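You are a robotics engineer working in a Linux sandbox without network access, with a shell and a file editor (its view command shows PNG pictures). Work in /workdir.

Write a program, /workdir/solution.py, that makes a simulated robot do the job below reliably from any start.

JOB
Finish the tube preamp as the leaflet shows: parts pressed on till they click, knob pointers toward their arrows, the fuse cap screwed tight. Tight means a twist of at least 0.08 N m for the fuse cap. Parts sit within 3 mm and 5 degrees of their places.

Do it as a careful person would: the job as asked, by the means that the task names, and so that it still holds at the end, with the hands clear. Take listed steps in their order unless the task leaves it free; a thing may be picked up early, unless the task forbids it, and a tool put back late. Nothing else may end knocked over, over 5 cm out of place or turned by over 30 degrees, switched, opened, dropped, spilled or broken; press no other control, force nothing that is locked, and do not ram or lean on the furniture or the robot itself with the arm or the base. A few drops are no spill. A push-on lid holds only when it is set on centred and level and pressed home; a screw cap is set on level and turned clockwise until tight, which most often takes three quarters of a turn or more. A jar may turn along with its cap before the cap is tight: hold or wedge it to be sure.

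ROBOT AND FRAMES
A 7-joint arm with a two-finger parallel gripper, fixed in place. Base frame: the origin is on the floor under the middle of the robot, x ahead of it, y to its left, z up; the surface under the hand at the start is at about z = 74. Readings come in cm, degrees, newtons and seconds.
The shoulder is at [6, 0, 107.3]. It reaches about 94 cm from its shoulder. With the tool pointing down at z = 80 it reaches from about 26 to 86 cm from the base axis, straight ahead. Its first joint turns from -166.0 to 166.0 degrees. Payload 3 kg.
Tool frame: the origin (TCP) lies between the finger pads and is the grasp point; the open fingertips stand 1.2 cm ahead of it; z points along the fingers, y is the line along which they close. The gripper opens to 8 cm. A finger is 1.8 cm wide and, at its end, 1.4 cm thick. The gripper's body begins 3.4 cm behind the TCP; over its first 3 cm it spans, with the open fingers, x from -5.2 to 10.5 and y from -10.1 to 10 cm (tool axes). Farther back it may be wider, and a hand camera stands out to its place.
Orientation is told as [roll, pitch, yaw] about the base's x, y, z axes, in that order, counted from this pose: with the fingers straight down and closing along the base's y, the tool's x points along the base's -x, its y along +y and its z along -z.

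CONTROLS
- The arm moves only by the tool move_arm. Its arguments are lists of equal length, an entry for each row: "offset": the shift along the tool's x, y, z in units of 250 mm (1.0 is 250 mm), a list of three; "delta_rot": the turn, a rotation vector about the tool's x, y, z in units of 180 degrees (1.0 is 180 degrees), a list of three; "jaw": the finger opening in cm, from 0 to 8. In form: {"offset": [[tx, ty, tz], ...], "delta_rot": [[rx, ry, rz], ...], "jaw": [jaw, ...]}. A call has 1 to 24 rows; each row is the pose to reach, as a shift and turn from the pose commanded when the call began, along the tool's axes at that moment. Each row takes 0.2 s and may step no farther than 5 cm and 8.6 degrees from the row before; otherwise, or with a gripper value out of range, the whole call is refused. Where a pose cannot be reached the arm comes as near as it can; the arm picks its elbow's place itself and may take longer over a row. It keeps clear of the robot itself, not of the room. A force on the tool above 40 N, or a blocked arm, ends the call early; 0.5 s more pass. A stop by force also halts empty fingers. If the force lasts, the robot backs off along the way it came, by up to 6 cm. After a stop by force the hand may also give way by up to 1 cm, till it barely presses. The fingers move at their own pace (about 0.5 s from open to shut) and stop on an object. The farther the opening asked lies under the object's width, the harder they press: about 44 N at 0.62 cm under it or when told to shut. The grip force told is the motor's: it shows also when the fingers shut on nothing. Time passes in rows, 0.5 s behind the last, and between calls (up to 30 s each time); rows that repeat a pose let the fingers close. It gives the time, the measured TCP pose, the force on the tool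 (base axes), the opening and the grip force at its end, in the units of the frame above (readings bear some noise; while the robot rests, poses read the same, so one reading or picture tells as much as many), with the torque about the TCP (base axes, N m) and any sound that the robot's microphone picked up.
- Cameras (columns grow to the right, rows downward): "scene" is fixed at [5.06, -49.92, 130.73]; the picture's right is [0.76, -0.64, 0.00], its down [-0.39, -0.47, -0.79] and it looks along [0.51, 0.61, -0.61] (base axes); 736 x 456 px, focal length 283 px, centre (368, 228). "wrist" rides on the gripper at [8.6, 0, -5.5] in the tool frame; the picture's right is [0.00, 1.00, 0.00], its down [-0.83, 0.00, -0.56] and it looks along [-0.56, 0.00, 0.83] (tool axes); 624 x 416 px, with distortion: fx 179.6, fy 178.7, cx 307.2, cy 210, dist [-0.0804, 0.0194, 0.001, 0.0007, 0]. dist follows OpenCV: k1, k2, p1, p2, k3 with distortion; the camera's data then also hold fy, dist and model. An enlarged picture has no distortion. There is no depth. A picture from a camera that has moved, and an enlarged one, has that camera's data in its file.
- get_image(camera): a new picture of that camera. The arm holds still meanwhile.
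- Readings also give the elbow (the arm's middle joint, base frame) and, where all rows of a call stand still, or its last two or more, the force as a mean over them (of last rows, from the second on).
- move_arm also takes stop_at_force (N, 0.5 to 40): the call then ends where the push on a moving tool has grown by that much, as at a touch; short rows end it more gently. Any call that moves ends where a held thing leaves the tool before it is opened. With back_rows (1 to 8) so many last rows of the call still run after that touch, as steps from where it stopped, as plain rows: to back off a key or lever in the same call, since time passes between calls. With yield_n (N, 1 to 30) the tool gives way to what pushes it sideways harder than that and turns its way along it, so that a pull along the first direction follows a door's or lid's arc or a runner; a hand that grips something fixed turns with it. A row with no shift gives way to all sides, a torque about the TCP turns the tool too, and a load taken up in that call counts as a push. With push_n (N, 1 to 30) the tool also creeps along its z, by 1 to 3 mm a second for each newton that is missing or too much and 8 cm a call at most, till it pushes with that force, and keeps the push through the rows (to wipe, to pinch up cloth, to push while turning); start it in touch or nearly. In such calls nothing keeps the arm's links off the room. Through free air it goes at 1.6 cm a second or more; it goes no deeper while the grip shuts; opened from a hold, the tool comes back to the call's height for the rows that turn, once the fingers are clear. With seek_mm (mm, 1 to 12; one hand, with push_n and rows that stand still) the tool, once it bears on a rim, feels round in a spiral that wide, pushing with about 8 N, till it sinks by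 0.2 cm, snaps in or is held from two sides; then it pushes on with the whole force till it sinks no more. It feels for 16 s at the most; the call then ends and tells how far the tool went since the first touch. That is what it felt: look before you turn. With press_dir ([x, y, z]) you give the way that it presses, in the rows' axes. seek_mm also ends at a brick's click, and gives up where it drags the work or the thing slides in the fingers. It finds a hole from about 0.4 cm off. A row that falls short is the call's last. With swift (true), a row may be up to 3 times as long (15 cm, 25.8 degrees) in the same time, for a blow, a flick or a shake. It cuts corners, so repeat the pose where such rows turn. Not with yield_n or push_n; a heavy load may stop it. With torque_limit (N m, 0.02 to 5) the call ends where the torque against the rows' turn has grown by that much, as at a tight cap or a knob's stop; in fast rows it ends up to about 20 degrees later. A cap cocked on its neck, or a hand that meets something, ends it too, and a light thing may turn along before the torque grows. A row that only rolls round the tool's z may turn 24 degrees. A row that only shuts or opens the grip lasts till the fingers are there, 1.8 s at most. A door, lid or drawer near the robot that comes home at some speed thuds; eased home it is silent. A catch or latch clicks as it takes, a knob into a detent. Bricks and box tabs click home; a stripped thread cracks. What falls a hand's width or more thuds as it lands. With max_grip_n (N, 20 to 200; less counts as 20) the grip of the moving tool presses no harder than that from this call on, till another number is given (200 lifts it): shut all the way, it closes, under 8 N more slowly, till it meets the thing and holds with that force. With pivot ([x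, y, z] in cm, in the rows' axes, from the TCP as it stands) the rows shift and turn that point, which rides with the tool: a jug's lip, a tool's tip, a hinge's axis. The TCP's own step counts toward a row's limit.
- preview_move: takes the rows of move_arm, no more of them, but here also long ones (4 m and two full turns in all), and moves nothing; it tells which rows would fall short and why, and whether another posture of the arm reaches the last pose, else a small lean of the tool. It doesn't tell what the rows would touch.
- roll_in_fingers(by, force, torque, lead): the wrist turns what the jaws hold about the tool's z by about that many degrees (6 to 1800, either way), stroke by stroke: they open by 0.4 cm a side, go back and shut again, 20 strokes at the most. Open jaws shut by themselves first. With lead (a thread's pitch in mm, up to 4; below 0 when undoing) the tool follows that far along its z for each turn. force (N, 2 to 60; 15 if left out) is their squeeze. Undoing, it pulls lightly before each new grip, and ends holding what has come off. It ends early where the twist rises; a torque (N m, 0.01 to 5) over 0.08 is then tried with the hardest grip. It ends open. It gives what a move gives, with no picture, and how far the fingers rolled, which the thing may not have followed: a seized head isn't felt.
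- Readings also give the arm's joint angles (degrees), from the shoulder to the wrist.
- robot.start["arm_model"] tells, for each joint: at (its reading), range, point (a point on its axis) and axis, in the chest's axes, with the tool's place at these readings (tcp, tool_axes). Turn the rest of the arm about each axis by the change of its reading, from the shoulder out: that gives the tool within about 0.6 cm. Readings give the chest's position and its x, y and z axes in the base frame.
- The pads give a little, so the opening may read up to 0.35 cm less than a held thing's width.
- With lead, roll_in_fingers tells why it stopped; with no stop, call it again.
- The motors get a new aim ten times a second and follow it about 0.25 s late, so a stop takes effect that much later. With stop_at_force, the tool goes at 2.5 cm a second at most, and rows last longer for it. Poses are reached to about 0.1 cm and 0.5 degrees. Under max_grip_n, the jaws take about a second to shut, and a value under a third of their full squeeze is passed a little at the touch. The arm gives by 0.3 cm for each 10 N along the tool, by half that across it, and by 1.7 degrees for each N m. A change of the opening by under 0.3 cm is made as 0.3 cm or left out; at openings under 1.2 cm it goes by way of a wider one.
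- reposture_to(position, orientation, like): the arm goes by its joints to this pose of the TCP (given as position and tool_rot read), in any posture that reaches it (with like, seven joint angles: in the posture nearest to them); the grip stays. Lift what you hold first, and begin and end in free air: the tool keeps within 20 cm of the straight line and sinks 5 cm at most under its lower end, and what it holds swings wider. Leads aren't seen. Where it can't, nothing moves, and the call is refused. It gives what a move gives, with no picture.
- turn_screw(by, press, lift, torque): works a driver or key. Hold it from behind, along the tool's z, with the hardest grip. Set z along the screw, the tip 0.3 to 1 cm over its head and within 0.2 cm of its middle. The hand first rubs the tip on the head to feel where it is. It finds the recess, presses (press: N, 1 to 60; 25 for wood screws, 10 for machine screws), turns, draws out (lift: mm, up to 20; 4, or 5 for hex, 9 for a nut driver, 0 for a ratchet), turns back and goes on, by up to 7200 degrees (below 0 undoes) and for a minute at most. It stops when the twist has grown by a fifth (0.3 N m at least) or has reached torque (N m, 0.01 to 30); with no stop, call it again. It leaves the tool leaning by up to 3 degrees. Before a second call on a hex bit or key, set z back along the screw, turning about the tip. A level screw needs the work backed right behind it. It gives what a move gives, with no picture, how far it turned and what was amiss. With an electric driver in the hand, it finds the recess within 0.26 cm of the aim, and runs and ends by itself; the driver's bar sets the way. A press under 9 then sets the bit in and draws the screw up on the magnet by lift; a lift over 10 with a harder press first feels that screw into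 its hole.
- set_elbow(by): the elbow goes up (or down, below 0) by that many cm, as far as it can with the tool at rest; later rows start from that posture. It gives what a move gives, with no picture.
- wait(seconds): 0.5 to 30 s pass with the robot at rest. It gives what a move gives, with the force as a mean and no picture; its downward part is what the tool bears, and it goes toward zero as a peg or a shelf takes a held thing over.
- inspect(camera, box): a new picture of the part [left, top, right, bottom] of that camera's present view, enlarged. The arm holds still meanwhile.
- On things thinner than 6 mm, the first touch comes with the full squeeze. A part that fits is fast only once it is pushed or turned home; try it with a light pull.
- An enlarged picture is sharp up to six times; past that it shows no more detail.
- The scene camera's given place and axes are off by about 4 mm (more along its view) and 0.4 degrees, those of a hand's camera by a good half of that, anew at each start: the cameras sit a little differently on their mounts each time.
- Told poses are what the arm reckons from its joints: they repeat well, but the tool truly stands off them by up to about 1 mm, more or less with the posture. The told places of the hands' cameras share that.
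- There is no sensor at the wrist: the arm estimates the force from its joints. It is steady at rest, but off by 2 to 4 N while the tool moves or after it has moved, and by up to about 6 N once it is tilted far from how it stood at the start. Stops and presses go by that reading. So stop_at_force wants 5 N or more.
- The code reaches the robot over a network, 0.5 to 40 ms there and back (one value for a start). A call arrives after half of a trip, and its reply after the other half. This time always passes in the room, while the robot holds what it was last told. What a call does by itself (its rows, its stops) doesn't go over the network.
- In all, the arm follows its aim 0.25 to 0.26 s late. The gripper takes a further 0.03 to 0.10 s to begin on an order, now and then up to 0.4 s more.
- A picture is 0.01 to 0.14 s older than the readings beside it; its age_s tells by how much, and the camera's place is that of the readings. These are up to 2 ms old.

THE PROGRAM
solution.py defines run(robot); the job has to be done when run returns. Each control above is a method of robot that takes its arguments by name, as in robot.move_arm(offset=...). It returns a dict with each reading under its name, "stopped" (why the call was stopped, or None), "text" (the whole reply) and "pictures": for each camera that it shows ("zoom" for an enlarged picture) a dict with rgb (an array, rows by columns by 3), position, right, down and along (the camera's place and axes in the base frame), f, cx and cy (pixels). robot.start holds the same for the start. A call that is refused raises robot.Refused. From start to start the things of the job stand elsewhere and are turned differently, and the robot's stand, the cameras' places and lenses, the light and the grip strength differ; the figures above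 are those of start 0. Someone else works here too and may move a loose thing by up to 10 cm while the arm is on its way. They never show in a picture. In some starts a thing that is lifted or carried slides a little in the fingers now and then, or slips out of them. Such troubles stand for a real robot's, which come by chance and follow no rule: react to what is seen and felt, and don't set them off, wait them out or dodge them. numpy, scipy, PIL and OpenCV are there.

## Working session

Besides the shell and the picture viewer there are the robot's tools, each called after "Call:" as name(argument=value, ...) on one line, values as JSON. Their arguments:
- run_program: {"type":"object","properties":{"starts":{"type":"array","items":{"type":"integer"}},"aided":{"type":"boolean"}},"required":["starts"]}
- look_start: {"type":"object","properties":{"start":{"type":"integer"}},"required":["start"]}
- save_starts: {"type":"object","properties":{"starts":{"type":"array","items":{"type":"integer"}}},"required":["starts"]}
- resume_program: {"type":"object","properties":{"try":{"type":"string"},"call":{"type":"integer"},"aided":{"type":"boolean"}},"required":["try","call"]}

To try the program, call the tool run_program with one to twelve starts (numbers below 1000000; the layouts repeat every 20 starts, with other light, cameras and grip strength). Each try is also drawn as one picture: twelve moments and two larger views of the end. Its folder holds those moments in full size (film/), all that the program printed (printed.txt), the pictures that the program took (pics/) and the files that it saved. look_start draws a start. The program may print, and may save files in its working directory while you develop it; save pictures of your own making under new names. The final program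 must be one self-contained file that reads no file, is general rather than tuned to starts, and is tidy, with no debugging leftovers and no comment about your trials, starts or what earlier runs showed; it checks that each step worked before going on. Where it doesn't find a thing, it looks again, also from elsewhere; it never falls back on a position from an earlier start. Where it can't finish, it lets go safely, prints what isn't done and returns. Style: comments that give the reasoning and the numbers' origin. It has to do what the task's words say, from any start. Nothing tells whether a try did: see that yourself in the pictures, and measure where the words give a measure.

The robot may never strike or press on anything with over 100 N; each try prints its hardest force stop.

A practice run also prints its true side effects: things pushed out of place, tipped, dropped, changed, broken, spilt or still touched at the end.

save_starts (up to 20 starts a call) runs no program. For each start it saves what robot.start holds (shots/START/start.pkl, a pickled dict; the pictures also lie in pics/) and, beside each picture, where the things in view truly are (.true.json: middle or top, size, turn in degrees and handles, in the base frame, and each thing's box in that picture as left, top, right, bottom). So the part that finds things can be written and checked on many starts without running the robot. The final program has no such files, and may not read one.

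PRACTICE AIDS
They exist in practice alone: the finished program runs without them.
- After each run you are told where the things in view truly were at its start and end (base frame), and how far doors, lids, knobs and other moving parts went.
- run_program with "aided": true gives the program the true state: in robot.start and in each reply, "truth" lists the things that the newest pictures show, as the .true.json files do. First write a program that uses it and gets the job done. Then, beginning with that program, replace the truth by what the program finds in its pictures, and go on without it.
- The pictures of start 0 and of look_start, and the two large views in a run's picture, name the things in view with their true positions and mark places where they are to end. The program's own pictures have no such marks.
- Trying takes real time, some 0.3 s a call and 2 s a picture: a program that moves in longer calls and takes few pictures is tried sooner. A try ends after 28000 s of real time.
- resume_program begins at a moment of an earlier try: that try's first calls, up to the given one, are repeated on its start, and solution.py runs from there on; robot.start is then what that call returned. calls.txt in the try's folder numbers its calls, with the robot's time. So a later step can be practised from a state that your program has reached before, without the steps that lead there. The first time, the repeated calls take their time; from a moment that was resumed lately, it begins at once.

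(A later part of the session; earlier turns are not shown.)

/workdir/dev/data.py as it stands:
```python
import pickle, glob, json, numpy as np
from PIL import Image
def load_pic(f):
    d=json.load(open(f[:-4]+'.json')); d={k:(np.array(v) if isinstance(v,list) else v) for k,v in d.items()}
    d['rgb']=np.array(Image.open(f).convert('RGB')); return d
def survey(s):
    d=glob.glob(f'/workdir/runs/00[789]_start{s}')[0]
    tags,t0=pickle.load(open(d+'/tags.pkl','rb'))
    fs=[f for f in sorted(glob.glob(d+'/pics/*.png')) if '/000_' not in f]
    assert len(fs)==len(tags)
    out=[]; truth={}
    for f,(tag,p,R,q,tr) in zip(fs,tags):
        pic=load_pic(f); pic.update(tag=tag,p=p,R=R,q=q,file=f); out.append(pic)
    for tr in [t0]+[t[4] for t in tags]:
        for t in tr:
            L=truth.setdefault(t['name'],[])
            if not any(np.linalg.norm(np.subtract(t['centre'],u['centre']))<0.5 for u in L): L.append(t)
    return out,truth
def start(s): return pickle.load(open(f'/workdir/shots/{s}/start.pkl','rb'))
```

```bash
cd /workdir; cat src/60_planning.py; cat dev/trace.py dev/exp_nudge.py dev/build.py dev/tr.sh
```

```text
# ---------------------------------------------------------------------------------------------
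# Planning
# ---------------------------------------------------------------------------------------------

@dataclass(eq=False)
class Part:
    kind: Kind
    frame: np.ndarray  # where it was last seen
    lost: bool = False  # it has to be looked for before it is taken
    confirmed: bool = False  # a close look has just shown that it has not moved
    socket: tuple = None  # where it is installed

    @property
    def middle(self):
        return point_of(self.frame, self.kind.middle)

    @property
    def upright(self):
        return self.frame[2, 2] > UPRIGHT


class World:
    """Where the fixtures and the parts are, and what the hand holds."""

    def __init__(self):
        self.fixtures, self.parts = {}, []
        self.held = self.grip = self.in_hand = None  # a part, and its pose in the tool frame
        self.blanks = []  # where a part seemed to be, but the fingers closed on nothing

    def place(self, fixture, frame):
        """Notes a fixture's pose; what is installed on the chassis goes with it."""
        for part in self.parts:
            if fixture is CHASSIS and part.socket:
                part.frame = frame @ np.linalg.inv(self.fixtures[CHASSIS]) @ part.frame
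        self.fixtures[fixture] = frame

    def solids(self, *without):
        things = list(self.fixtures.items())
        things += [(part.kind, part.frame) for part in self.parts
                   if not part.lost and part not in (*without, self.held)]
        return [solid.at(frame) for shape, frame in things for solid in shape.solids]

    def on_deck(self):
        """What may hide the chassis's marks: its power transformer, and the parts on it."""
        return [POWER_TRANSFORMER.at(self.fixtures[CHASSIS]),
                *[solid.at(part.frame) for part in self.parts if part.socket
                  for solid in part.kind.solids]]

    def loose(self, kind=None):
        return [part for part in self.parts if part.socket is None and kind in (None, part.kind)]

    def installed(self, kind, socket):
        return next((part for part in self.parts
                     if part.kind is kind and part.socket == socket), None)

    def seat(self, socket, height):
        """The pose of a part whose foot is that high over the deck, at a socket."""
        return self.fixtures[CHASSIS] @ pose(place=(*socket, DECK + height))


TRAVEL_ROOM = 2.5  # kept from everything while the arm moves fast
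HOVER = 7.0  # the hand comes down on a part, or with one, from this far above
# The room wanted at a grip, since fits are good to about 0.1 and poses to half a degree: for
# the fingers, for the hand's body, and between the open fingers and the part itself.
FINGER_ROOM, HAND_ROOM, JAW_ROOM = 0.1, 0.3, 0.25
AMPLE = 0.35  # more room than this beyond what is wanted is of no more use


@dataclass
class Grip:
    taking: np.ndarray  # the tool's pose as it closes
    pose: np.ndarray  # the tool in the part's frame, once the fingers have set the part straight
    width: float  # of the part between the fingers
    opening: float
    room: float  # beyond what is wanted
    merit: float

    @property
    def lean(self):
        """The angle between the fingers and the part's axis; 0 is from its top."""
        return tilt_of(self.pose)


@dataclass
class Move:
    """How to take a part, and the pose that it is to be brought to, at a socket or not."""
    part: Part
    grip: Grip
    goal: np.ndarray
    socket: tuple


def way_out(tools):
    """As nearly up as the tool can go without its fingers moving toward the part."""
    closing = tools[..., :3, 1]
    return unit(Z - closing[..., 2:] * closing)


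def tilt_of(tools):
    return angle_of(-tools[..., 2, 2])


def finger_room(tools, openings, solids):
    sides = pose(spin(Z, [0, 180]))[:, None] @ pose(place=np.reshape(openings, (-1, 1)) * Y / 2)
    return room_for(FINGER_SKIN, tools @ sides, solids, 1).min(0)


def grip_poses(roll, turn, lean, skew, hold, short, aside):
    """Tool poses in a part's frame.

    The tool is turned about the part's axis, leans from it, and is rolled about its own z: by 0
    or 180 to close across the part, by 90 or 270 to close on its ends, and by `skew` more. Its
    grasp point stays `short` of the axis and `aside` from it, at the height `hold`.
    """
    rotation = spin(Z, turn) @ spin(Y, -lean) @ DOWN @ spin(Z, roll + skew)
    return pose(rotation, hold[:, None] * Z) @ pose(place=aside[:, None] * X - short[:, None] * Z)


class Planner:
    def __init__(self, arm, world):
        self.arm, self.model, self.world = arm, arm.model, world
        self.dice = np.random.default_rng(0)

    def riders(self):
        """Point clouds of all that moves with the tool."""
        skins = HAND_SKIN + [np.vstack([solid.skin(1) for solid in fingers(self.arm.width)])]
        if self.world.held:
            skins.append(carry(self.world.in_hand, self.world.held.kind.skin))
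        return skins

    def route(self, goal, joints):
        """Up, across and down to a pose, as low as is clear; or None.

        The way across is straight in the joints, so that the wrist turns the way it can.
        """
        model, solids, riders = self.model, self.world.solids(), self.riders()
        step = 2 if self.world.held else 4  # a part that slips out is not to be flung far
        for rise in (0, 3, 6, 10, 15, 21):
            ends = np.array([self.arm.tool, goal])
            ends[:, 2, 3] = ends[:, 2, 3].max() + rise
            postures, reached = model.solve(ends, np.array([self.arm.joints, joints]))
            ends[~reached] = model.forward(postures)[0][~reached]  # as near as the arm gets
            for count in range(2, 200):
                angles = np.linspace(*postures, count)
                across = model.forward(angles)[0]
                across[:, 2, 3] = np.maximum(across[:, 2, 3], ends[:, 2, 3].min())
                if (length(np.diff(across[:, :3, 3], axis=0)).max() < step
                        and length(turn_between(across[:-1], across[1:])).max() < 7):
                    break
            across[-1] = ends[1]
            if (room_for(riders, across, solids, TRAVEL_ROOM).min() >= TRAVEL_ROOM
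                    and model.forearm_room(angles, solids).min() > 0):
                return ends[0], across[1:], postures[1]
        return None

    def viewpoints(self, points, distance, count, without=None, avoid=()):
        """Tool poses, with their joints, that show the points from `count` different sides."""
        target, solids = points.mean(0), self.world.solids()
        # The camera sees from 12 degrees before the tool's z to the fingers, at 55 behind it.
        margin = np.degrees(np.arctan(length(points - target).max() / distance))
        sights = np.linspace(min(margin - 8, 22), max(50 - margin, 22), 3)
        tilt, yaw, sight, away = grid((0, 15, 30), np.arange(0, 360, 30), sights,
                                      distance * np.array([1, 1.3])).T
        rotations = spin(Z, self.model.bearing(target)) @ spin(Y, -tilt) @ spin(Z, yaw) @ DOWN
        ways = (rotations @ spin(Y, -sight))[:, :, 2]
        eyes = target - away[:, None] * ways
        tools = pose(rotations, eyes - rotations @ self.arm.lens[:3, 3])
        joints, good = self.model.solve(tools)
        good &= room_for(self.riders(), tools, solids, 2) >= 2
        good &= (self.model.ease(joints) > 2) & (ways[:, 2] < -0.6)
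        hidden = np.zeros((len(eyes), len(points)), bool)
        for solid in self.world.solids(without):
            hidden |= solid.hides(np.tile(points, (len(eyes), 1)),
                                  np.repeat(eyes, len(points), 0)).reshape(hidden.shape)
        merit = (-3 * hidden.mean(1) - 2 * ways[:, 2] - away / distance - tilt / 200
                 - np.abs(joints - self.arm.joints).max(1) / 900)
        # A lost part may stand anywhere, so the hand had better keep above its height.
        tallest = max((part.kind.height for part in self.world.parts if part.lost), default=0)
        merit += room_for(self.riders(), shifted(tools, -tallest * Z), solids, 0.5)
        chosen, taken = [], [unit(target - eye) for eye in avoid]
        while len(chosen) < count and good.any():
            # Two lines of sight tell the depth well from about 40 degrees apart.
            apart = np.min([np.full(len(ways), 0.7)] + [length(ways - way) for way in taken], 0)
            best = np.argmax(np.where(good, merit + 2 * apart, -np.inf))
            chosen.append((tools[best], joints[best]))
            taken.append(ways[best])
            good[best] = False
        return sorted(chosen, key=lambda view: abs(view[1][6] - self.arm.joints[6]))

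    def judge(self, tools, widths, openings, solids):
        """For tool poses at which a grip closes or opens: the room to spare, and a merit."""
        rooms = [np.full(len(tools), AMPLE)]
        for raised in (tools, shifted(tools, 3 * way_out(tools))):
            rooms += [finger_room(raised, gap, solids) - FINGER_ROOM for gap in (widths, openings)]
            rooms.append((room_for(HAND_SKIN, raised, solids, 1.5) - HAND_ROOM) / 2)
        room, merit = np.min(rooms, 0), -tilt_of(tools) / 100
        # The joints take long to work out, so that is left out for the hopeless poses.
        hopeful = room > min(room.max(), 0) - 0.6
        joints, _ = self.model.solve(tools[hopeful])
        reached = self.model.forward(joints)[0]
        miss = (length(reached[:, :3, 3] - tools[hopeful, :3, 3])
                + length(turn_between(reached, tools[hopeful])) / 3)
        ease = np.minimum(self.model.ease(joints), 30)
        room[hopeful] = np.min([room[hopeful], np.where(miss > 0.05, -0.3 - miss / 3, ease / 15),
                                self.model.forearm_room(joints, solids) / 3], 0)
        merit[hopeful] += ease / 40
        room[~hopeful] -= 1
        return room, merit + 6 * room

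    def grips(self, part, roll, values, solids):
        """Grips for rows of (turn, lean, skew, hold, short, aside, gap); the best first."""
        kind, by_ends = part.kind, roll % 180 != 0
        turn, lean, skew, hold, short, aside, gap = values.T
        tools = part.frame @ grip_poses(roll, turn, lean, skew, hold, short, aside)
        straight = np.full_like(lean, 90) if by_ends else lean
        # But for the pointer of a standing knob, a part is alike all round its axis.
        poses = grip_poses(roll, turn * (kind.pointer and part.upright), straight, 0 * skew,
                           hold, short, aside)
        widths = np.full_like(gap, kind.height if by_ends else kind.width)
        openings = np.minimum(np.maximum(widths, 2 * kind.radius) + gap, OPEN)
        room, merit = self.judge(tools, widths, openings, solids)
        body = [solid.at(part.frame) for solid in kind.solids]
        own = np.minimum(finger_room(tools, openings, body) - JAW_ROOM,
                         room_for(HAND_SKIN[:3], tools, body, 1) - HAND_ROOM)
        # Shallow and crooked grips are the less sure, and a grip on the ends than one across.
        merit += (6 * np.minimum(own - room, 0) + np.minimum(own, 0.5) - 1.2 * short ** 2
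                  - (skew / 25) ** 2 - ((lean - straight) / 12) ** 2 - np.abs(aside)
                  - (0.5 if by_ends else 0.4 * np.abs(hold - kind.holds[0])))
        return [(Grip(tools[k], poses[k], widths[k], openings[k], min(room[k], own[k]), merit[k]),
                 values[k]) for k in np.argsort(-merit)]

    def top_grips(self, part, leans, solids):
        turns = np.arange(0, 360, 7.5 if part.kind.pointer else 15)
        values = grid(turns, leans, [0], part.kind.holds, [0], [0], (0.7, 1.4, 2.4))
        return [grip for grip, _ in self.grips(part, 0, values, solids)]

    def climb(self, part, roll, low, high, solids):
        """The best grip between bounds, by drawing values ever closer round the best so far."""
        low, high = np.array(low, float), np.array(high, float)
        best = self.grips(part, roll, self.dice.uniform(low, high, (400, 7)), solids)[:10]
        for spread in (0.2, 0.14, 0.1, 0.07, 0.04):
            values = np.repeat([values for _, values in best], 10, 0)
            values = np.clip(self.dice.normal(values, spread * (high - low)), low, high)
            best = sorted(best + self.grips(part, roll, values, solids),
                          key=lambda found: -found[0].merit)[:10]
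        return best[0][0]

    def standing_grip(self, part, leans, solids):
        """A grip to stand up a lying part with: the hand leans over its top, by an angle between
        the two `leans`, with the camera on that side.

        The part's x axis points down, so a turn of 0 comes from above.
        """
        kind = part.kind
        highest = min(max(kind.holds), kind.height - 0.1)
        return self.climb(part, 180, (-40, leans[0], 0, min(kind.holds), 0.2, 0, 0.6),
                          (40, leans[1], 0, highest, kind.short, 0, 2), solids)

    def shifting_grips(self, part, solids):
        """Grips to lay down elsewhere a part that lies or is upside down; the best first."""
        kind, slope = part.kind, angle_of(part.frame[2, 2])
        turn, spans = 40, [np.clip([slope - 40, slope + 40], 35, 150)]
        if slope > 150:  # the hand takes the quarter turn partly before, partly after
            turn, spans = 180, [(116, 122), (122, 128), (135, 150)]
        grips = [self.climb(part, roll, (-turn, low, -30, 0.2 * kind.height, 0.2, 0, 0.6),
                            (turn, high, 30, 0.8 * kind.height, kind.short, 0, 2), solids)
                 for roll in (0, 180) for low, high in spans]
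        if kind.height < OPEN - 1:
            grips += [self.climb(part, roll, (-turn, 75, -15, kind.height / 2, 0.2, -0.55, 0.6),
                                 (turn, 105, 15, kind.height / 2, kind.short, 0.55, 2), solids)
                      for roll in (90, 270)]
        return sorted(grips, key=lambda grip: -grip.merit)

    def on_mat(self, places):
        """Whether places are well on the mat, against which glass shows best."""
        mat = box(*MAT, (-50, 50)).at(self.world.fixtures[BENCH])
        return mat.distance(places) < -2.5

    def rests(self, part, upright):
        """Poses of a part that stands, or lies, on the bench with room around it."""
        places = grid(*[np.arange(*bounds, 2) for bounds in WORK_AREA], [0])
        places = carry(self.world.fixtures[BENCH], places)
        room = clearance(self.world.solids(part)[1:], places[:, None] + Z, 10)  # not the bench top
        # The hand gets at a place from all sides between 34 and 70 from the shoulder.
        off_reach = np.abs(length((places - self.model.shoulder)[:, :2]) - 52)
        cost = (off_reach / 8 + np.maximum(off_reach - 18, 0) + length(places - part.middle) / 25
                - room - 4 * self.on_mat(places))
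        chosen = []
        for index in np.argsort(cost):
            if room[index] > 4.5 and all(length(places[index] - other) > 5 for other in chosen):
                chosen.append(places[index])
        rotation = spin(Y, 0 if upright else 90 + part.kind.taper)
        turned = spin(Z, np.arange(0, 360, 20)) @ rotation
        offsets = turned @ part.kind.middle * (1, 1, 0) + Z * (part.kind.skin @ rotation[2]).min()
        return pose(turned, np.reshape(chosen[:9], (-1, 1, 3)) - offsets).reshape(-1, 4, 4)

    def perches(self, part):
        """Poses of a part that stands near the chassis's edge, beyond which the hand can hang."""
        places = carry(self.world.fixtures[CHASSIS], np.array(PERCHES))
        free = clearance(self.world.solids(part), places[:, None] + 2 * Z, 2) > 1.7
        return pose(spin(Z, np.arange(0, 360, 10)), places[free, None]).reshape(-1, 4, 4)

    def seats(self, part, socket):
        """Poses of a part at home in a socket; a knob's pointer has to face the back."""
        turns = spin(Z, [0] if part.kind.pointer else np.arange(0, 360, 10))
        return self.world.seat(socket, part.kind.home) @ pose(turns)

    def best_move(self, part, grips, slack, goals, socket=None):
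        """The best pair of one of the grips and one of the goals, or None."""
        kind, solids = part.kind, self.world.solids(part)
        grips = [grip for grip in grips if grip.room >= -slack]
        if not grips or len(goals) == 0:
            return None
        appeal = 0.8 * self.on_mat(goals[:, :3, 3])
        if goals[0, 2, 2] < 0.9:  # it is laid down so as to be stood up next, even if it rolls
            lean = 90 if kind.squat else 65
            stand = goals @ grip_poses(180, *np.c_[0, lean, 0, kind.holds[0], kind.short, 0].T)
            appeal += 2 * np.min([self.judge(shifted(stand, aside * goals[:, :3, 1]), kind.width,
                                             kind.width + 2, solids)[1] for aside in (-1.5, 1.5)], 0)
        # Grips that differ only in how they come at the part are alike at the goal.
        distinct = {}
        for grip in grips:
            distinct.setdefault(((np.round(grip.pose, 3) + 0.0).tobytes(), grip.opening), grip)
        grips = list(distinct.values())[:max(8, 1500 // len(goals))]
        jaws = np.repeat([(grip.width, grip.opening) for grip in grips], len(goals), 0)
        room, merit = self.judge(np.vstack([goals @ grip.pose for grip in grips]), *jaws.T, solids)
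        merit = merit.reshape(len(grips), -1) + appeal + [[grip.merit] for grip in grips]
        best = np.where(room >= -slack, merit.ravel(), -np.inf).argmax()
        if room[best] < -slack:
            return None
        return Move(part, grips[best // len(goals)], goals[best % len(goals)], socket)

    def goal_of_held(self, socket):
        """Where to bring the held part as it now lies in the fingers: a socket, or the bench."""
        world, part = self.world, self.world.held
        grip = replace(world.grip, pose=np.linalg.inv(world.in_hand), room=AMPLE)
        choices = ([self.seats(part, socket)] if socket else
                   [self.rests(part, True), self.rests(part, False)])
        for slack in (0.1, 0.4):
            for goals in choices:
                if move := self.best_move(part, [grip], slack, goals):
                    return move.goal
        raise Trouble(f"there is no room for the hand with the {part.kind.name}")

    def upright_move(self, part, socket, slack, solids):
        """Pressing is surest along the fingers, so a part that can only be had with them leaning
        far is first set down nearer. A fuse needs no pressing and would hardly stand."""
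        any_lean = (0, -10, 10, -20, 20, -30, 30)
        choices = [((0,), socket, 0), ((-8, 8), socket, 0), ((-15, 15), socket, 0),
                   ((-22, -15, -8, 0, 8, 15, 22), socket, 0.1)] if socket else []
        choices.append((any_lean, socket if part.kind is FUSE else None, slack))
        for leans, goal, leeway in choices:
            goals = self.seats(part, goal) if goal else self.rests(part, True)
            if move := self.best_move(part, self.top_grips(part, leans, solids), leeway, goals, goal):
                return move
        return None

    def standing_move(self, part, socket, solids):
        """With less lean than 61 the camera meets the bench as the part is taken, and with more
        than 66 the hand does as it is stood there. Squat parts need more, so they are stood up
        higher when their turn has come: on the chassis, the fuse best in its holder."""
        if not part.kind.squat:
            grip = self.standing_grip(part, (61, 66), solids)
            return self.best_move(part, [grip], -0.1, self.rests(part, True))
        if not socket:
            return None
        grips = [self.standing_grip(part, (lean, lean + 3), solids) for lean in (70, 78, 83, 88)]
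        slack = 0.1 if part.kind is FUSE else -0.1  # the fingertips are meant to touch down for it
        return (part.kind is FUSE and self.best_move(part, grips, slack, self.seats(part, socket), socket)
                or self.best_move(part, grips, slack, self.perches(part)))

    def own_move(self, part, socket, slack, solids):
        """The move of a part that gets it farthest toward its socket, or just out of the way."""
        if part.upright:
            return self.upright_move(part, socket, slack, solids)
        return (self.standing_move(part, socket, solids) or self.best_move(
            part, self.shifting_grips(part, solids), slack, self.rests(part, False)))

    def next_move(self, part, socket):
        """The part's own move; or that of a loose neighbour, if the grip is much better then."""
        solids, others = self.world.solids(part), [p for p in self.world.loose() if p is not part]
        move = self.own_move(part, socket, 0.3, solids)
        if move and move.grip.room > 0.12:
            return move
        freer = self.own_move(part, socket, 0.3, self.world.solids(part, *others))
        if freer and (move is None or freer.grip.room > move.grip.room + 0.1):
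            grip = freer.grip
            rooms = [self.judge(grip.taking[None], grip.width, grip.opening, self.world.solids(
                part, *[p for p in others if p is not other]))[0][0] for other in others]
            for index in np.argsort(rooms):
                other = others[index]
                if rooms[index] < grip.room - 0.05 and not other.lost:
                    if aside := self.own_move(other, None, 0, self.world.solids(other)):
                        return aside
        return move
# ---- development tracing (never part of the final file)
import pickle as _pk, time as _time, traceback as _tb
np.set_printoptions(precision=2, suppress=True, linewidth=200)
_LOG = []; _T = {'truth': [], 'n': 0, 'pics': 0, 't': 0, 'b': None}
_out = open('trace.txt', 'w')
def say(*a): print(*a, file=_out, flush=True)
_NAMES = {'transformer': 'plug-in transformer', 'shield': 'tube shield'}
def yaw_of(f): return bearing_of(f[:3, 0])
def true_of(kind, frame):
    m = point_of(frame, kind.middle); c = [t for t in _T['truth'] if t['name'] == _NAMES.get(kind.name, kind.name)]
    if not c: return 'no truth'
    t = min(c, key=lambda t: length(np.array(t['centre']) - m)); d = np.array(t['centre']) - m
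    return 'true-est %s tilt %s/%.0f' % (d, t['tilt'], np.degrees(np.arccos(np.clip(frame[2, 2], -1, 1)))) + (' yaw %s/%.1f' % (t['yaw'], yaw_of(frame)) if kind.pointer else '')
class Spy:
    def __init__(s, r): s.r = r; s.start = r.start; s.Refused = r.Refused
    def __getattr__(s, name):
        def call(**kw):
            r = getattr(s.r, name)(**kw); _T['n'] += 1; _T['t'] = r.get('time_s', _T['t']); _T['last'] = r
            if name == 'inspect': _T['pics'] += 1; _T['truth'] = r.get('truth', [])
            elif r['stopped'] or r.get('heard') or name != 'move_arm' or 'push_n' in kw or _T.get('n0') == _T['n'] - 1:
                b = _T['b']; h = (b.arm.tool @ b.world.in_hand)[2, 3] + r['position'][2] - b.arm.tool[2, 3] if b.world.held else 0
                say('     .', _T['n'], name if name != 'move_arm' else '', {k: v for k, v in kw.items() if k not in ('offset', 'delta_rot', 'jaw', 'press_dir', 'position', 'orientation', 'like')}, r['position'], 'foot %.2f' % h, 'F', r.get('mean force', r['force']), 'w', r['gripper_width'], (r['stopped'] or '')[:90], r.get('heard', ''), (r.get('fingers rolled'), r.get('ft_torque')) if name == 'roll_in_fingers' else '')
            return r
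        return call
def wrap_method(cls, name, before=None, after=None):
    f = getattr(cls, name)
    def g(self, *a, **k):
        if before: before(self, *a, **k)
        r = f(self, *a, **k)
        if after: after(self, r, *a, **k)
        return r
    setattr(cls, name, g)
def wrap_function(name, after):
    f = globals()[name]
    def g(*a, **k):
        r = f(*a, **k); after(r, *a, **k); return r
    globals()[name] = g
def stamp(): return '[c%d p%d t%.0f]' % (_T['n'], _T['pics'], _T['t'])
def _take(s, part, grip): say(stamp(), 'TAKE', part.kind.name, part.middle, 'ends' if grip.width > 4 else 'lean %.0f' % grip.lean, 'tilt %.0f short %.2f open %.2f room %.2f' % (tilt_of(grip.taking), length(grip.pose[:2, 3]), grip.opening, grip.room))
wrap_method(Builder, 'grasp', _take)
wrap_method(Builder, 'withstands_pull', lambda s: _T.update(z=s.arm.tool[2, 3], n0=_T['n']), lambda s, r: say('    PULL', r))
wrap_method(Builder, 'centre_shield', lambda s, g: _T.update(T=s.arm.tool), lambda s, r, g: say('    CENTRE', r, (s.arm.tool - _T['T'])[:3, 3]))
wrap_method(Builder, 'set_down', lambda s, g: say(stamp(), ' SET DOWN', 'upright' if g[2, 2] > .9 else 'lying', g[:3, 3]))
wrap_method(Builder, 'install', lambda s, so: say(stamp(), ' INSTALL', so))
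wrap_method(Builder, 'refit', None, lambda s, r, p: say('    refit', p.kind.name, r[1], 'shift', point_of(r[0], p.kind.middle) - p.middle, 'turn %.1f' % length(turn_between(p.frame, r[0])), true_of(p.kind, r[0])))
def _before_slide(s): _T['in_hand'] = s.world.in_hand
def _inhand(s, r):
    w = s.world; k = w.held.kind; T = s.arm.tool; H = _T['in_hand']
    say('    in hand: width', s.arm.width, 'SLID %s %s' % ((w.in_hand - H)[:3, 3], turn_between(H, w.in_hand)) if r else '', true_of(k, T @ w.in_hand))
    _LOG.append(dict(what='hand', pic=_T['pics'], kind=k.name, tool=T, in_hand=H, width=s.arm.width, truth=_T['truth']))
wrap_method(Builder, 'follow_slide', _before_slide, _inhand)
wrap_method(Scout, 'chassis_in_place', None, lambda s, r, so: say('    chassis NOT in place') if not r else None)
wrap_method(Scout, 'examine', None, lambda s, r, part, point, e: say(stamp(), '  examine', part.kind.name, point, not part.lost, true_of(part.kind, part.frame) if not part.lost else ''))
wrap_method(Arm, 'follow', None, lambda s, r, tools, **k: say('     ! follow short', s.stopped, s.joints, 'miss', tools[-1, :3, 3] - s.tool[:3, 3], turn_between(s.tool, tools[-1])) if not k and s.misses(tools[-1], 1, 2) else None)
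wrap_method(Scout, 'scan', lambda s, c, span, *a: say(stamp(), '  scan', c, span))
wrap_method(Arm, 'look', None, lambda s, r, *a: _LOG.append(dict(what='pic', point=a[0], pic=_T['pics'], tool=s.tool, width=s.width, truth=_T['truth'], parts=[(p.kind.name, p.frame, p.lost, p.socket, p is _T['b'].world.held) for p in _T['b'].world.parts])))
wrap_method(Scout, 'identify', None, lambda s, r, part, v, p: say('    identify %.2f' % r[1], len(v), point_of(r[0], part.kind.middle) if r[1] else '', true_of(part.kind, r[0]) if r[1] else ''))
wrap_method(Scout, 'take_stock', None, lambda s, r, *a: say('    stock lost:', [p.kind.name for p in s.world.parts if p.lost]))
_init = Scout.__init__
def _new_init(s, robot): _T['b'] = s; _init(s, robot)
Scout.__init__ = _new_init
wrap_method(Trouble, '__init__', lambda s, *a: say(stamp(), 'TROUBLE', *a))
_run = run
def run(robot):
    t = _time.process_time()
    try: _run(Spy(robot))
    except Exception: say('\n'.join(l for l in _tb.format_exc().split('\n') if '^^' not in l and '~~' not in l)[-900:]); print(_tb.format_exc()[-150:])
    b = _T['b']; say(stamp(), 'END cpu %.0f' % (_time.process_time() - t))
    _pk.dump(dict(log=_LOG, mount=b.arm.mount, light=b.arm.light, fixtures={k.name: v for k, v in b.world.fixtures.items()}), open('log.pkl', 'wb'))
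# ---- development only: spoils the aim on purpose, and doubts parts that are in
_N = {'shields': 0, 'seen': set(), 'dice': np.random.default_rng(5)}
def _spoil(s, goal, socket, height):
    w = s.world; k = w.held.kind
    if k is SHIELD:
        _N['shields'] += 1; d = {1: 0.16, 2: 0.36, 4: 0.16, 5: 0.16}.get(_N['shields'], 0)
        w.in_hand = shifted(w.in_hand, d * spin(Z, _N['dice'].uniform(0, 360) + s.arm.joints[6] * 7) @ X); say('   SPOIL', d)
    if k.pointer and k not in _N['seen']:
        _N['seen'].add(k); w.in_hand = w.in_hand @ pose(spin(Z, 8 if k is GAIN_KNOB else -17)); say('   SPOIL knob')
wrap_method(Builder, 'bring_over', None, _spoil)
def _doubt(s, r, seat, socket):
    p = [p for p in s.world.parts if p.socket == socket and length((p.frame - seat)[:3, 3]) < 0.01][-1]
    if p.kind in (LARGE_TUBE, TRANSFORMER, FUSE_CAP, FUSE) or (p.kind in (SHIELD, SMALL_TUBE) and socket == V3):
        if p.kind not in _N['seen']:
            _N['seen'].add(p.kind); p.socket = None; p.lost = True; say('   DOUBT', p.kind.name)
wrap_method(Builder, 'finish', None, _doubt)
import glob, sys
src='\n\n'.join(open(f).read().rstrip('\n')+'\n' for f in sorted(glob.glob('/workdir/src/*.py')))
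for extra in sys.argv[1:]: src+='\n\n'+open(extra).read()
open('/workdir/solution.py','w').write(src)
print(src.count('\n'),'lines')
#!/bin/bash
# short trace: only the events round trouble
grep -v "push_n\|in hand: width [0-9.]*  true\|goal \|stop_at_force': 7\|SET DOWN\|stock lost: \[\]" $1/trace.txt | uniq -f3 | grep -E -B${2:-2} -A${3:-6} "DROP|TROUBLE|SLID|NOT|END|Trace" | cut -c1-170
```

```bash
cd /workdir; ls runs | tail; sed -n '/INSTALL (-4, 0)/,$p' runs/034_start42/trace.txt | grep -n "" | sed -n '1,400p' | cut -c1-220 | awk '/TAKE shield/{f=1} f' | head -150
```

```text
031_start58
031_start59
032_start43
032_start47
033_start43
033_start47
033_start48
033_start58
034_start42
034_start47
25:[c430 p63 t624] TAKE shield [70.49 39.8  77.26] lean 0 tilt 0 short 0.00 open 5.04 room 0.35
26:    refit shield True shift [-0.05 -0.01 -0.  ] turn 0.0 true-est [ 0.06  0.01 -0.06] tilt 0/0
27:[c439 p64 t639]  INSTALL (-10, 0)
28:    in hand: width 2.62  true-est [0.04 0.05 0.02] tilt 0/0
29:   SPOIL 0.16
30:     . 451  {'push_n': 9} [65.36, 12.7, 84.5] foot 79.83 F [-1.5, 0.71, 3.03] w 2.62   
31:     . 452  {'push_n': 9} [65.36, 12.69, 84.5] foot 79.83 F [-3.1, 0.71, 8.83] w 2.62   
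32:    CENTRE True [-0.07 -0.19  0.46]
33:     . 458  {'push_n': 9} [65.32, 12.54, 83.74] foot 79.07 F [-2.13, 1.27, 4.92] w 2.62   
34:     . 459  {'push_n': 9} [65.32, 12.53, 83.74] foot 79.07 F [-3.53, 1.9, 8.61] w 2.62   
35:     . 460  {'push_n': 16} [65.29, 12.54, 83.62] foot 78.95 F [-5.88, -0.32, 15.14] w 2.62  snap 
36:[c464 p67 t670] TAKE shield [56.51 39.84 77.26] lean 0 tilt 0 short 0.00 open 5.04 room 0.35
37:    refit shield True shift [ 0.   -0.04 -0.  ] turn 0.0 true-est [-0.01  0.   -0.06] tilt 0/0
38:[c474 p68 t686]  INSTALL (-4, 0)
39:    in hand: width 2.62  true-est [0.07 0.09 0.06] tilt 0/0
40:   SPOIL 0.36
41:     . 487  {'push_n': 9} [59.78, 14.28, 84.54] foot 79.80 F [-2.94, 1.73, 2.75] w 2.62  pop 
42:[c489 p70 t708] TROUBLE the shield did not go home
43:[c489 p70 t708]  SET DOWN upright [41.01 46.07 74.  ]
44:     . 493  {'stop_at_force': 7} [41.22, 46.46, 78.7] foot 73.96 F [-1.0, 1.2, 0.1] w 2.62 stopped in row 7: the force on the tool changed by as much as was asked; the commanded pos  
45:    identify 0.77 2 [41.17 46.46 76.75] true-est [ 0.03  0.04 -0.05] tilt 0/1
46:[c505 p72 t730]   examine shield [41.04 46.16 76.78] True true-est [ 0.03  0.04 -0.08] tilt 0/0
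47:[c505 p72 t730] TAKE small tube [59.51 14.38 81.81] lean 0 tilt 0 short 0.00 open 3.50 room 0.33
48:    refit small tube True shift [0.01 0.03 0.  ] turn 0.0 true-est [-0.02 -0.11  0.09] tilt 0/0
49:     . 514  {} [59.49, 14.43, 83.75] foot 79.61 F [-0.6, 1.0, -0.6] w 2.0   
50:    PULL False
51:[c517 p73 t748]  INSTALL (-4, 0)
52:    in hand: width 2.0  true-est [-0.04 -0.1   0.14] tilt 0/0
53:     . 527  {'push_n': 9} [59.54, 14.39, 83.28] foot 79.14 F [-1.74, 0.93, 4.93] w 2.0   
54:     . 528  {'push_n': 9} [59.55, 14.4, 83.29] foot 79.15 F [-2.14, 0.46, 8.41] w 2.0   
55:     . 529  {'push_n': 16} [59.56, 14.42, 83.27] foot 79.13 F [-4.56, -0.07, 15.81] w 2.0   
56:     . 530  {'push_n': 20} [59.54, 14.42, 83.21] foot 79.07 F [-4.72, 0.97, 19.53] w 2.0  snap 
57:[c534 p75 t768] TAKE shield [41.17 46.46 76.78] lean 0 tilt 0 short 0.00 open 5.04 room 0.35
58:    refit shield True shift [ 0.06  0.03 -0.  ] turn 0.0 true-est [-0.03  0.01 -0.07] tilt 0/0
59:[c543 p76 t784]  INSTALL (-4, 0)
60:    in hand: width 2.62  true-est [0.11 0.09 0.02] tilt 0/0
61:   SPOIL 0
62:     . 554  {'push_n': 9} [59.55, 14.43, 84.51] foot 79.81 F [-1.38, 1.11, 2.79] w 2.62   
63:     . 555  {'push_n': 9} [59.55, 14.43, 84.51] foot 79.81 F [-2.71, 1.55, 8.77] w 2.62   
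64:    CENTRE False [0. 0. 0.]
65:     . 558  {'push_n': 9, 'seek_mm': 4} [59.55, 14.38, 84.52] foot 79.82 F [-1.8, 1.75, 8.0] w 2.62 stopped in row 3: it sank and bears again, or is held from two sides; the commanded pose i  
66:     . 559  {'push_n': 9} [59.58, 14.41, 84.51] foot 79.81 F [-2.92, 1.36, 8.26] w 2.62   
67:    CENTRE False [0.01 0.   0.  ]
68:     . 562  {'push_n': 9, 'seek_mm': 4} [59.51, 14.08, 84.52] foot 79.82 F [-2.13, 1.97, 7.81] w 2.62 stopped in row 3: it sank and bears again, or is held from two sides; the commanded pose i  
69:     . 563  {'push_n': 9} [59.55, 14.08, 84.49] foot 79.79 F [-3.36, -0.11, 8.59] w 2.62   
70:    CENTRE False [0. 0. 0.]
71:     . 566  {'push_n': 9, 'seek_mm': 4} [59.39, 14.17, 84.42] foot 79.72 F [-1.18, 1.94, 7.05] w 2.6 stopped in row 3: it sank and bears again, or is held from two sides; the commanded pose i  
72:     . 567  {'push_n': 9} [59.43, 14.17, 83.71] foot 79.01 F [-2.08, 3.03, 4.96] w 2.6   
73:     . 568  {'push_n': 9} [59.45, 14.18, 83.7] foot 79.00 F [-3.43, 3.02, 9.27] w 2.6   
74:     . 569  {'push_n': 16} [59.4, 14.28, 83.59] foot 78.89 F [-5.04, 3.84, 15.48] w 2.6  snap 
75:[c573 p81 t827] TAKE shield [63.5  39.82 77.25] lean 0 tilt 0 short 0.00 open 5.04 room 0.35
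76:    refit shield True shift [ 0.01  0.01 -0.  ] turn 0.0 true-est [-0.   -0.03 -0.05] tilt 0/0
77:[c583 p82 t844]  INSTALL (2, 0)
78:    in hand: width 2.62  true-est [0.01 0.   0.05] tilt 0/0
79:   SPOIL 0.16
80:     . 596  {'push_n': 9} [53.64, 16.22, 84.46] foot 79.80 F [-1.57, 0.81, 2.65] w 2.62   
81:     . 597  {'push_n': 9} [53.64, 16.22, 84.46] foot 79.80 F [-3.81, 0.03, 8.9] w 2.62   
82:    CENTRE False [0. 0. 0.]
83:     . 600  {'push_n': 9, 'seek_mm': 4} [53.71, 16.15, 83.72] foot 79.06 F [-1.83, 0.57, 6.68] w 2.62 stopped in row 3: it sank and bears again, or is held from two sides; the commanded pose i  
84:     . 601  {'push_n': 9} [53.75, 16.17, 83.7] foot 79.05 F [-2.04, -0.76, 7.7] w 2.62   
85:     . 602  {'push_n': 16} [53.77, 16.15, 83.55] foot 78.90 F [-2.36, 0.05, 14.94] w 2.62  snap 
86:   DOUBT shield
87:    identify 0.78 2 [53.78 16.17 81.72] true-est [ 0.02  0.03 -0.02] tilt 0/0
88:[c615 p87 t884]   examine shield [53.8  16.22 81.71] True true-est [0.02 0.03 0.12] tilt 0/0
89:[c615 p87 t884] TAKE shield [53.78 16.17 81.58] lean 0 tilt 0 short 0.00 open 4.04 room 0.17
90:    refit shield True shift [0.03 0.08 0.01] turn 0.0 true-est [-0.   -0.06  0.12] tilt 0/0
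91:     . 624  {} [53.8, 16.19, 83.53] foot 78.82 F [1.6, 1.7, -12.4] w 2.62   
92:     . 625  {} [53.84, 16.26, 83.63] foot 78.92 F [-2.5, -0.6, 0.4] w 2.62  pop 
93:    PULL True
94:[c628 p88 t904] TAKE fuse [54.14 -9.87 76.1 ] lean 0 tilt 0 short 0.00 open 3.00 room 0.35
95:    refit fuse True shift [-0.02 -0.1  -0.  ] turn 0.0 true-est [-0.02  0.07  0.  ] tilt 0/0
96:[c638 p89 t918]  INSTALL (9.5, -4)
97:    in hand: width 0.5  true-est [ 0.03  0.08 -0.04] tilt 0/0
98:     . 650  {'push_n': 9} [47.99, 22.32, 82.03] foot 78.77 F [-1.56, 0.82, 2.9] w 0.5   
99:     . 651  {'push_n': 9} [47.99, 22.32, 82.03] foot 78.77 F [-4.05, 0.22, 9.65] w 0.5   
100:    refit fuse True shift [-0.04 -0.07 -0.  ] turn 0.0 true-est [0.06 0.04 0.  ] tilt 0/0
101:   DOUBT fuse
102:    identify 0.67 2 [47.93 22.32 80.39] true-est [-0.03 -0.02  0.01] tilt 0/0
103:[c666 p94 t949]   examine fuse [47.88 22.33 80.4 ] True true-est [-0.03 -0.02 -0.  ] tilt 0/0
104:[c666 p94 t949] TAKE fuse [47.93 22.32 80.4 ] lean 0 tilt 0 short 0.00 open 3.00 room 0.20
105:    refit fuse True shift [ 0.11 -0.05 -0.  ] turn 0.0 true-est [-0.14  0.02  0.  ] tilt 0/0
106:     . 675  {} [48.04, 22.25, 82.51] foot 79.21 F [-0.8, 1.4, -0.5] w 0.5   
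107:    PULL False
108:[c678 p95 t969]  INSTALL (9.5, -4)
109:    in hand: width 0.5  true-est [-0.11  0.02  0.02] tilt 0/0
110:     . 688  {'push_n': 9} [47.94, 22.36, 82.2] foot 78.90 F [1.71, 0.35, 0.7] w 0.5   
111:     . 689  {'push_n': 9} [47.94, 22.36, 82.09] foot 78.79 F [0.28, -1.0, 8.78] w 0.5   
112:    refit fuse True shift [ 0.03  0.02 -0.  ] turn 0.0 true-est [-0.12 -0.05  0.  ] tilt 0/0
113:[c695 p98 t986] TAKE fuse cap [ 61.59 -10.14  76.07] lean 0 tilt 0 short 0.00 open 4.62 room 0.35
114:    refit fuse cap True shift [ 0.01 -0.11  0.  ] turn 0.0 true-est [-0.    0.05  0.03] tilt 0/0
115:[c705 p99 t1000]  INSTALL (9.5, -4)
116:    in hand: width 2.17  true-est [0.03 0.1  0.01] tilt 0/0
117:     . 715  {'push_n': 9} [47.89, 22.29, 83.21] foot 80.57 F [-2.06, -0.64, 5.02] w 2.17   
118:     . 716  {'push_n': 9} [47.9, 22.28, 83.21] foot 80.57 F [-3.18, -1.44, 8.99] w 2.17   
119:     . 717  {'push_n': 9, 'seek_mm': 4} [47.92, 22.2, 82.24] foot 79.60 F [-2.4, -0.52, 5.45] w 2.17 stopped in row 3: it sank and bears again, or is held from two sides; the commanded pose i  
120:     . 718  {'push_n': 9} [47.92, 22.2, 82.24] foot 79.60 F [-2.91, 1.0, 8.65] w 2.17   
121:     . 720 roll_in_fingers {'by': 700, 'force': 20, 'torque': 0.12, 'lead': 1.2} [47.85, 22.27, 82.05] foot 79.41 F [-1.25, 0.96, -0.73] w 3.5   (700.0, [0.12, -0.1, -0.32])
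122:     . 721 roll_in_fingers {'by': 700, 'force': 20, 'torque': 0.12, 'lead': 1.2} [47.85, 22.26, 81.94] foot 79.30 F [-1.75, 1.68, -0.66] w 3.5 the twist at the wrist rose to the torque asked for  (366.0, [-0.02, -0.1
123:   DOUBT fuse cap
124:    identify 0.47 2 [47.85 22.28 80.92] true-est [ 0.05  0.02 -0.02] tilt 0/0
125:    identify 0.56 3 [47.83 22.29 80.91] true-est [ 0.07  0.01 -0.01] tilt 0/0
126:[c737 p104 t1112]   examine fuse cap [47.88 22.33 80.93] True true-est [ 0.07  0.01 -0.01] tilt 0/0
127:[c737 p104 t1112] TAKE fuse cap [47.83 22.29 80.91] lean 0 tilt 0 short 0.00 open 3.62 room 0.31
128:    refit fuse cap True shift [0.14 0.02 0.  ] turn 0.0 true-est [-0.07 -0.01 -0.01] tilt 0/0
129:     . 746  {} [47.99, 22.29, 81.99] foot 79.34 F [0.7, 2.3, -11.1] w 2.2   
130:    PULL True
131:     . 748 roll_in_fingers {'by': 700, 'force': 20, 'torque': 0.12, 'lead': 1.2} [48.0, 22.27, 82.02] foot 79.37 F [-1.64, 1.49, -1.0] w 3.5 the twist at the wrist rose to the torque asked for  (1.0, [-0.11, -0.15, -
132:[c751 p105 t1148] TAKE gain knob [62.83 -3.59 75.49] lean 0 tilt 0 short 0.00 open 5.30 room 0.35
133:    refit gain knob True shift [-0.01  0.   -0.  ] turn 0.3 true-est [-0.01 -0.01  0.01] tilt 0/0 yaw -92.0/-92.1
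134:[c762 p106 t1165] TROUBLE the fingers did not get hold of the gain knob
135:    identify 0.00 2  
136:[c771 p108 t1172]   examine gain knob [62.81 -3.59 75.49] False 
137:[c771 p108 t1172]   scan [62.81 -3.59 75.49] 14
138:    identify 0.80 2 [58.52 -9.12 75.4 ] true-est [-0.02  0.02  0.1 ] tilt 0/1 yaw -95.0/-0.0
139:[c794 p113 t1196]   examine gain knob [58.52 -9.08 75.33] True true-est [0.   0.03 0.02] tilt 0/0 yaw -95.0/-94.7
140:[c794 p113 t1196] TAKE gain knob [58.5  -9.13 75.48] lean 0 tilt 0 short 0.00 open 4.30 room 0.35
141:    refit gain knob True shift [ 0.06 -0.   -0.  ] turn 0.1 true-est [-0.05  0.03  0.02] tilt 0/0 yaw -95.0/-94.6
142:[c804 p114 t1214]  INSTALL (-8.5, -5)
143:    in hand: width 2.02  true-est [0.06 0.03 0.1 ] tilt 0/0 yaw 162.0/162.1
144:   SPOIL knob
145:     . 817  {'push_n': 9} [65.35, 17.88, 82.53] foot 80.18 F [-4.15, 1.33, 6.75] w 2.02   
146:     . 818  {'push_n': 9} [65.36, 17.88, 82.53] foot 80.18 F [-4.63, 2.41, 9.02] w 2.02   
147:     . 819  {'push_n': 9, 'seek_mm': 4} [65.29, 17.77, 81.43] foot 79.08 F [-2.17, 1.0, 6.08] w 2.02 stopped in row 3: it sank and bears again, or is held from two sides; the commanded pose i  
148:     . 820  {'push_n': 9} [65.32, 17.76, 81.4] foot 79.05 F [-4.48, -0.34, 7.79] w 2.02   
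149:     . 821  {'push_n': 16} [65.29, 17.7, 81.29] foot 78.94 F [-6.11, -1.69, 15.68] w 2.02  snap 
150:    refit gain knob True shift [-0.02 -0.02 -0.  ] turn 8.3 true-est [-0.    0.06  0.  ] tilt 0/0 yaw 154.0/153.8
151:[c827 p117 t1244] TROUBLE the gain knob points beside its arrow
152:[c827 p117 t1244] TAKE gain knob [65.32 17.76 80.  ] lean 0 tilt 0 short 0.00 open 5.30 room 0.32
153:    refit gain knob True shift [-0.03 -0.03 -0.  ] turn 0.2 true-est [0.01 0.07 0.  ] tilt 0/0 yaw 154.0/154.0
154:     . 836  {} [65.28, 17.69, 81.49] foot 79.00 F [3.8, 2.6, -8.7] w 2.02   
155:    PULL True
156:    refit gain knob True shift [-0.04 -0.04 -0.  ] turn 1.8 true-est [0.01 0.08 0.  ] tilt 0/0 yaw 161.0/160.4
157:[c843 p119 t1262] TAKE level knob [55.82 -3.33 75.49] lean 0 tilt 0 short 0.00 open 4.30 room 0.35
158:    refit level knob True shift [-0.07 -0.06 -0.  ] turn 0.3 true-est [ 0.05 -0.01  0.01] tilt 0/0 yaw -92.0/-91.6
159:[c853 p120 t1276]  INSTALL (-0.5, -5)
160:    in hand: width 2.02  true-est [0.03 0.04 0.04] tilt 0/0 yaw 162.0/161.9
161:   SPOIL knob
162:     . 865  {'push_n': 9} [57.72, 20.23, 81.45] foot 79.07 F [-2.24, -0.44, 4.4] w 2.02   
163:     . 866  {'push_n': 9} [57.72, 20.23, 81.46] foot 79.08 F [-3.63, -1.12, 8.82] w 2.02   
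164:     . 867  {'push_n': 16} [57.73, 20.22, 81.44] foot 79.06 F [-5.8, -1.12, 15.82] w 2.02   
165:     . 868  {'push_n': 20} [57.67, 20.2, 81.34] foot 78.96 F [-4.61, -1.14, 19.24] w 2.02  snap 
166:     . 870  {} [57.67, 20.21, 81.37] foot 78.99 F [0.09, 0.76, 1.01] w 4.3  pop 
167:[c872 p122 t1302] TROUBLE the level knob is not fast
168:    identify 0.65 2 [57.65 20.2  80.  ] true-est [ 0.05 -0.    0.  ] tilt 0/0 yaw 179.0/179.1
169:[c881 p124 t1309]   examine level knob [57.71 20.21 80.  ] True true-est [0.04 0.01 0.19] tilt 0/0 yaw 179.0/179.0
170:[c881 p124 t1309] TAKE level knob [57.66 20.19 79.81] lean 0 tilt 0 short 0.00 open 4.30 room 0.06
171:    refit level knob True shift [ 0.02 -0.09  0.  ] turn 0.2 true-est [0.02 0.1  0.18] tilt 0/0 yaw 179.0/179.2
172:     . 889  {} [57.65, 20.03, 80.68] foot 78.82 F [-2.4, 2.7, -9.9] w 2.05   
173:    PULL True
174:    refit level knob True shift [-0.05 -0.01 -0.  ] turn 6.4 true-est [ 0.04 -0.01  0.  ] tilt 0/0 yaw 169.0/168.6
```

```bash
cd /workdir; cat dev/lib.py | head -60; cat dev/rim.py | head -60; ls runs/034_start42/pics | sed -n '150,175p'; grep -n "CENTRE\|INSTALL (-\?[0-9]*, 0)" runs/034_start47/trace.txt | cut -c1-120
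```

```text
import glob, sys, pickle, time
sys.path.insert(0,'/workdir/dev')
for _f in sorted(glob.glob('/workdir/src/*.py')): exec(compile(open(_f).read(),_f,'exec'))
import data
np.set_printoptions(precision=2,suppress=True,linewidth=160)
def draw(view, c, gain=0.7, scale=1, im=None, colour=(255,0,0)):
    if im is None: im = cv2.resize((255 * np.clip(view.tone,0,1) ** (2*gain)).astype('uint8'), None, fx=scale, fy=scale, interpolation=cv2.INTER_CUBIC)
    for (u, v), row in zip(view.project(c[:, :3]), c):
        if abs(u)+abs(v)<5000: cv2.circle(im, (int(16 * ((u + .5) * scale - .5)), int(16 * ((v + .5) * scale - .5))), 14, colour if row[6] != 2 else (0, 255, 255), -1, cv2.LINE_AA, 4)
    return im
def montage(ims, cols, name='/tmp/a.png'):
    h = max(i.shape[0] for i in ims); w = max(i.shape[1] for i in ims)
    M = np.zeros((h * ((len(ims) + cols - 1) // cols), w * cols, 3), 'uint8')
    for k, i in enumerate(ims): M[k // cols * h:k // cols * h + i.shape[0], k % cols * w:k % cols * w + i.shape[1]] = i
    cv2.imwrite(name, M[..., ::-1])
def show(t): return (255*np.clip(t,0,1)**1.4).astype('uint8')
MOUNTS=pickle.load(open('/workdir/dev/mounts.pkl','rb'))
def mount_of(s):
    m=np.array(MOUNTS[s][3:9]); m[2]-=.047; return m
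FIX=pickle.load(open('/workdir/dev/fixtures.pkl','rb'))
TUBES=pickle.load(open('/workdir/dev/tubes.pkl','rb'))
def fixture_solids(s): return [o.at(FIX[s][fx.name]) for fx in (BENCH,CHASSIS,TUBE_TRAY,FITTINGS_TRAY,LEAFLET) for o in fx.solids]
def light_of(s,V,solids):
    P=carry(FIX[s]['bench'],grid(np.arange(-38,15,2),np.arange(-45,44,2),[0.01]))
    L=carry(np.linalg.inv(FIX[s]['bench']),P); P=P[~((L[:,0]<3)&(L[:,1]>-16)&(L[:,1]<32))]
    return np.median(np.vstack([v.sample(v.project(P[v.shows(P+Z*.2,solids)])) for v in V]),0)/WOOD
RUNS2={int(f.split('start')[1].split('/')[0]):f[:-11] for f in sorted(glob.glob('/workdir/runs/0[12]*/survey.pkl'))}
def survey2(s, tags=None):
    d=RUNS2[s]; S=pickle.load(open(d+'/survey.pkl','rb'))
    fs=[f for f in sorted(glob.glob(d+'/pics/*.png')) if '/000_' not in f]; assert len(fs)==len(S['saved'])
    S['views']={}
    for f,(tag,tool,width,point) in zip(fs,S['saved']):
        if tags and not tag.startswith(tags): continue
        v=View(data.load_pic(f),S['mount'],[o.at(tool) for o in fingers(width)+HAND[:1]],S['light']); v.point=point; v.file=f
        S['views'].setdefault(tag,[]).append(v)
    w=S['world']=World()
    for fx in (BENCH,CHASSIS,TUBE_TRAY,FITTINGS_TRAY,LEAFLET): w.fixtures[fx]=S['fixtures'][fx.name]
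    for x in (-7.5, -.5, 6.5): w.parts.append(Part(SHIELD, w.fixtures[TUBE_TRAY] @ pose(place=(x, -3.2, .5))))
    return S
exec(open('/workdir/dev/ident.py').read())
def rim_cases():
    for run in sorted(glob.glob('/workdir/runs/0*/rim.pkl')):
        run=run.split('/')[-2]; L,pics,view=logged(run); R=pickle.load(open(f'/workdir/runs/{run}/rim.pkl','rb'))
        for so in (V1,V2):
            rs=[r for r in R if r['socket']==so]
            # the centre that best separates the offsets that went in from those that did not
            G=grid(np.arange(-.2,.2,.005),np.arange(-.2,.2,.005)); off=np.array([r['off'][:2] for r in rs]); went=np.array([r['h']<.7 for r in rs])
            d=length(G[:,None]-off[None]); p=1/(1+np.exp((d-.1)/.02)); ll=np.log(np.where(went,p,1-p)*.96+.02).sum(1); w=np.exp(ll-ll.max()); c=w@G/w.sum()
            for r in rs:
                if r['pic']:
                    W=World(); W.fixtures={FX[a]:F for a,F in L['fixtures'].items()}
                    W.parts=[Part(KINDS[a],F,lost,False,s) for a,F,lost,s,held in pics[r['pic']]['parts']]
                    W.held=[p for p,q in zip(W.parts,pics[r['pic']]['parts']) if q[4]][0]; W.in_hand=r['in_hand']
                    yield dict(r,run=run,view=view(r['pic']),true=r['off'][:2]-c,centre=c,w=W)
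if __name__=='__main__':
    C=list(rim_cases()); ims=[]; print(len(C))
    for c in C[1::9][:9]:
        v=c['view']; F=c['tool']@c['in_hand']; im=show(v.tone); im=cv2.resize(im,(480,320)); cv2.putText(im,'%s %s'%(c['run'][-2:],c['true']),(5,15),0,.5,(255,255,0)); ims.append(im)
    montage(ims,3); print(v.tone.shape)
559_zoom.png
570_zoom.json
570_zoom.png
573_zoom.json
573_zoom.png
588_zoom.json
588_zoom.png
600_zoom.json
600_zoom.png
602_zoom.json
602_zoom.png
608_zoom.json
608_zoom.png
612_zoom.json
612_zoom.png
616_zoom.json
616_zoom.png
630_zoom.json
630_zoom.png
640_zoom.json
640_zoom.png
642_zoom.json
642_zoom.png
651_zoom.json
651_zoom.png
664_zoom.json
67:[c303 p49 t433]  INSTALL (-10, 0)
76:[c332 p52 t481]  INSTALL (-4, 0)
83:[c358 p55 t520]  INSTALL (2, 0)
97:[c409 p61 t594]  INSTALL (-10, 0)
105:[c436 p64 t632]  INSTALL (-4, 0)
122:[c481 p70 t696]  INSTALL (-4, 0)
134:[c527 p74 t762]  INSTALL (-4, 0)
148:[c571 p80 t821]  INSTALL (2, 0)
153:    CENTRE True [ 0.14 -0.04  0.52]
```

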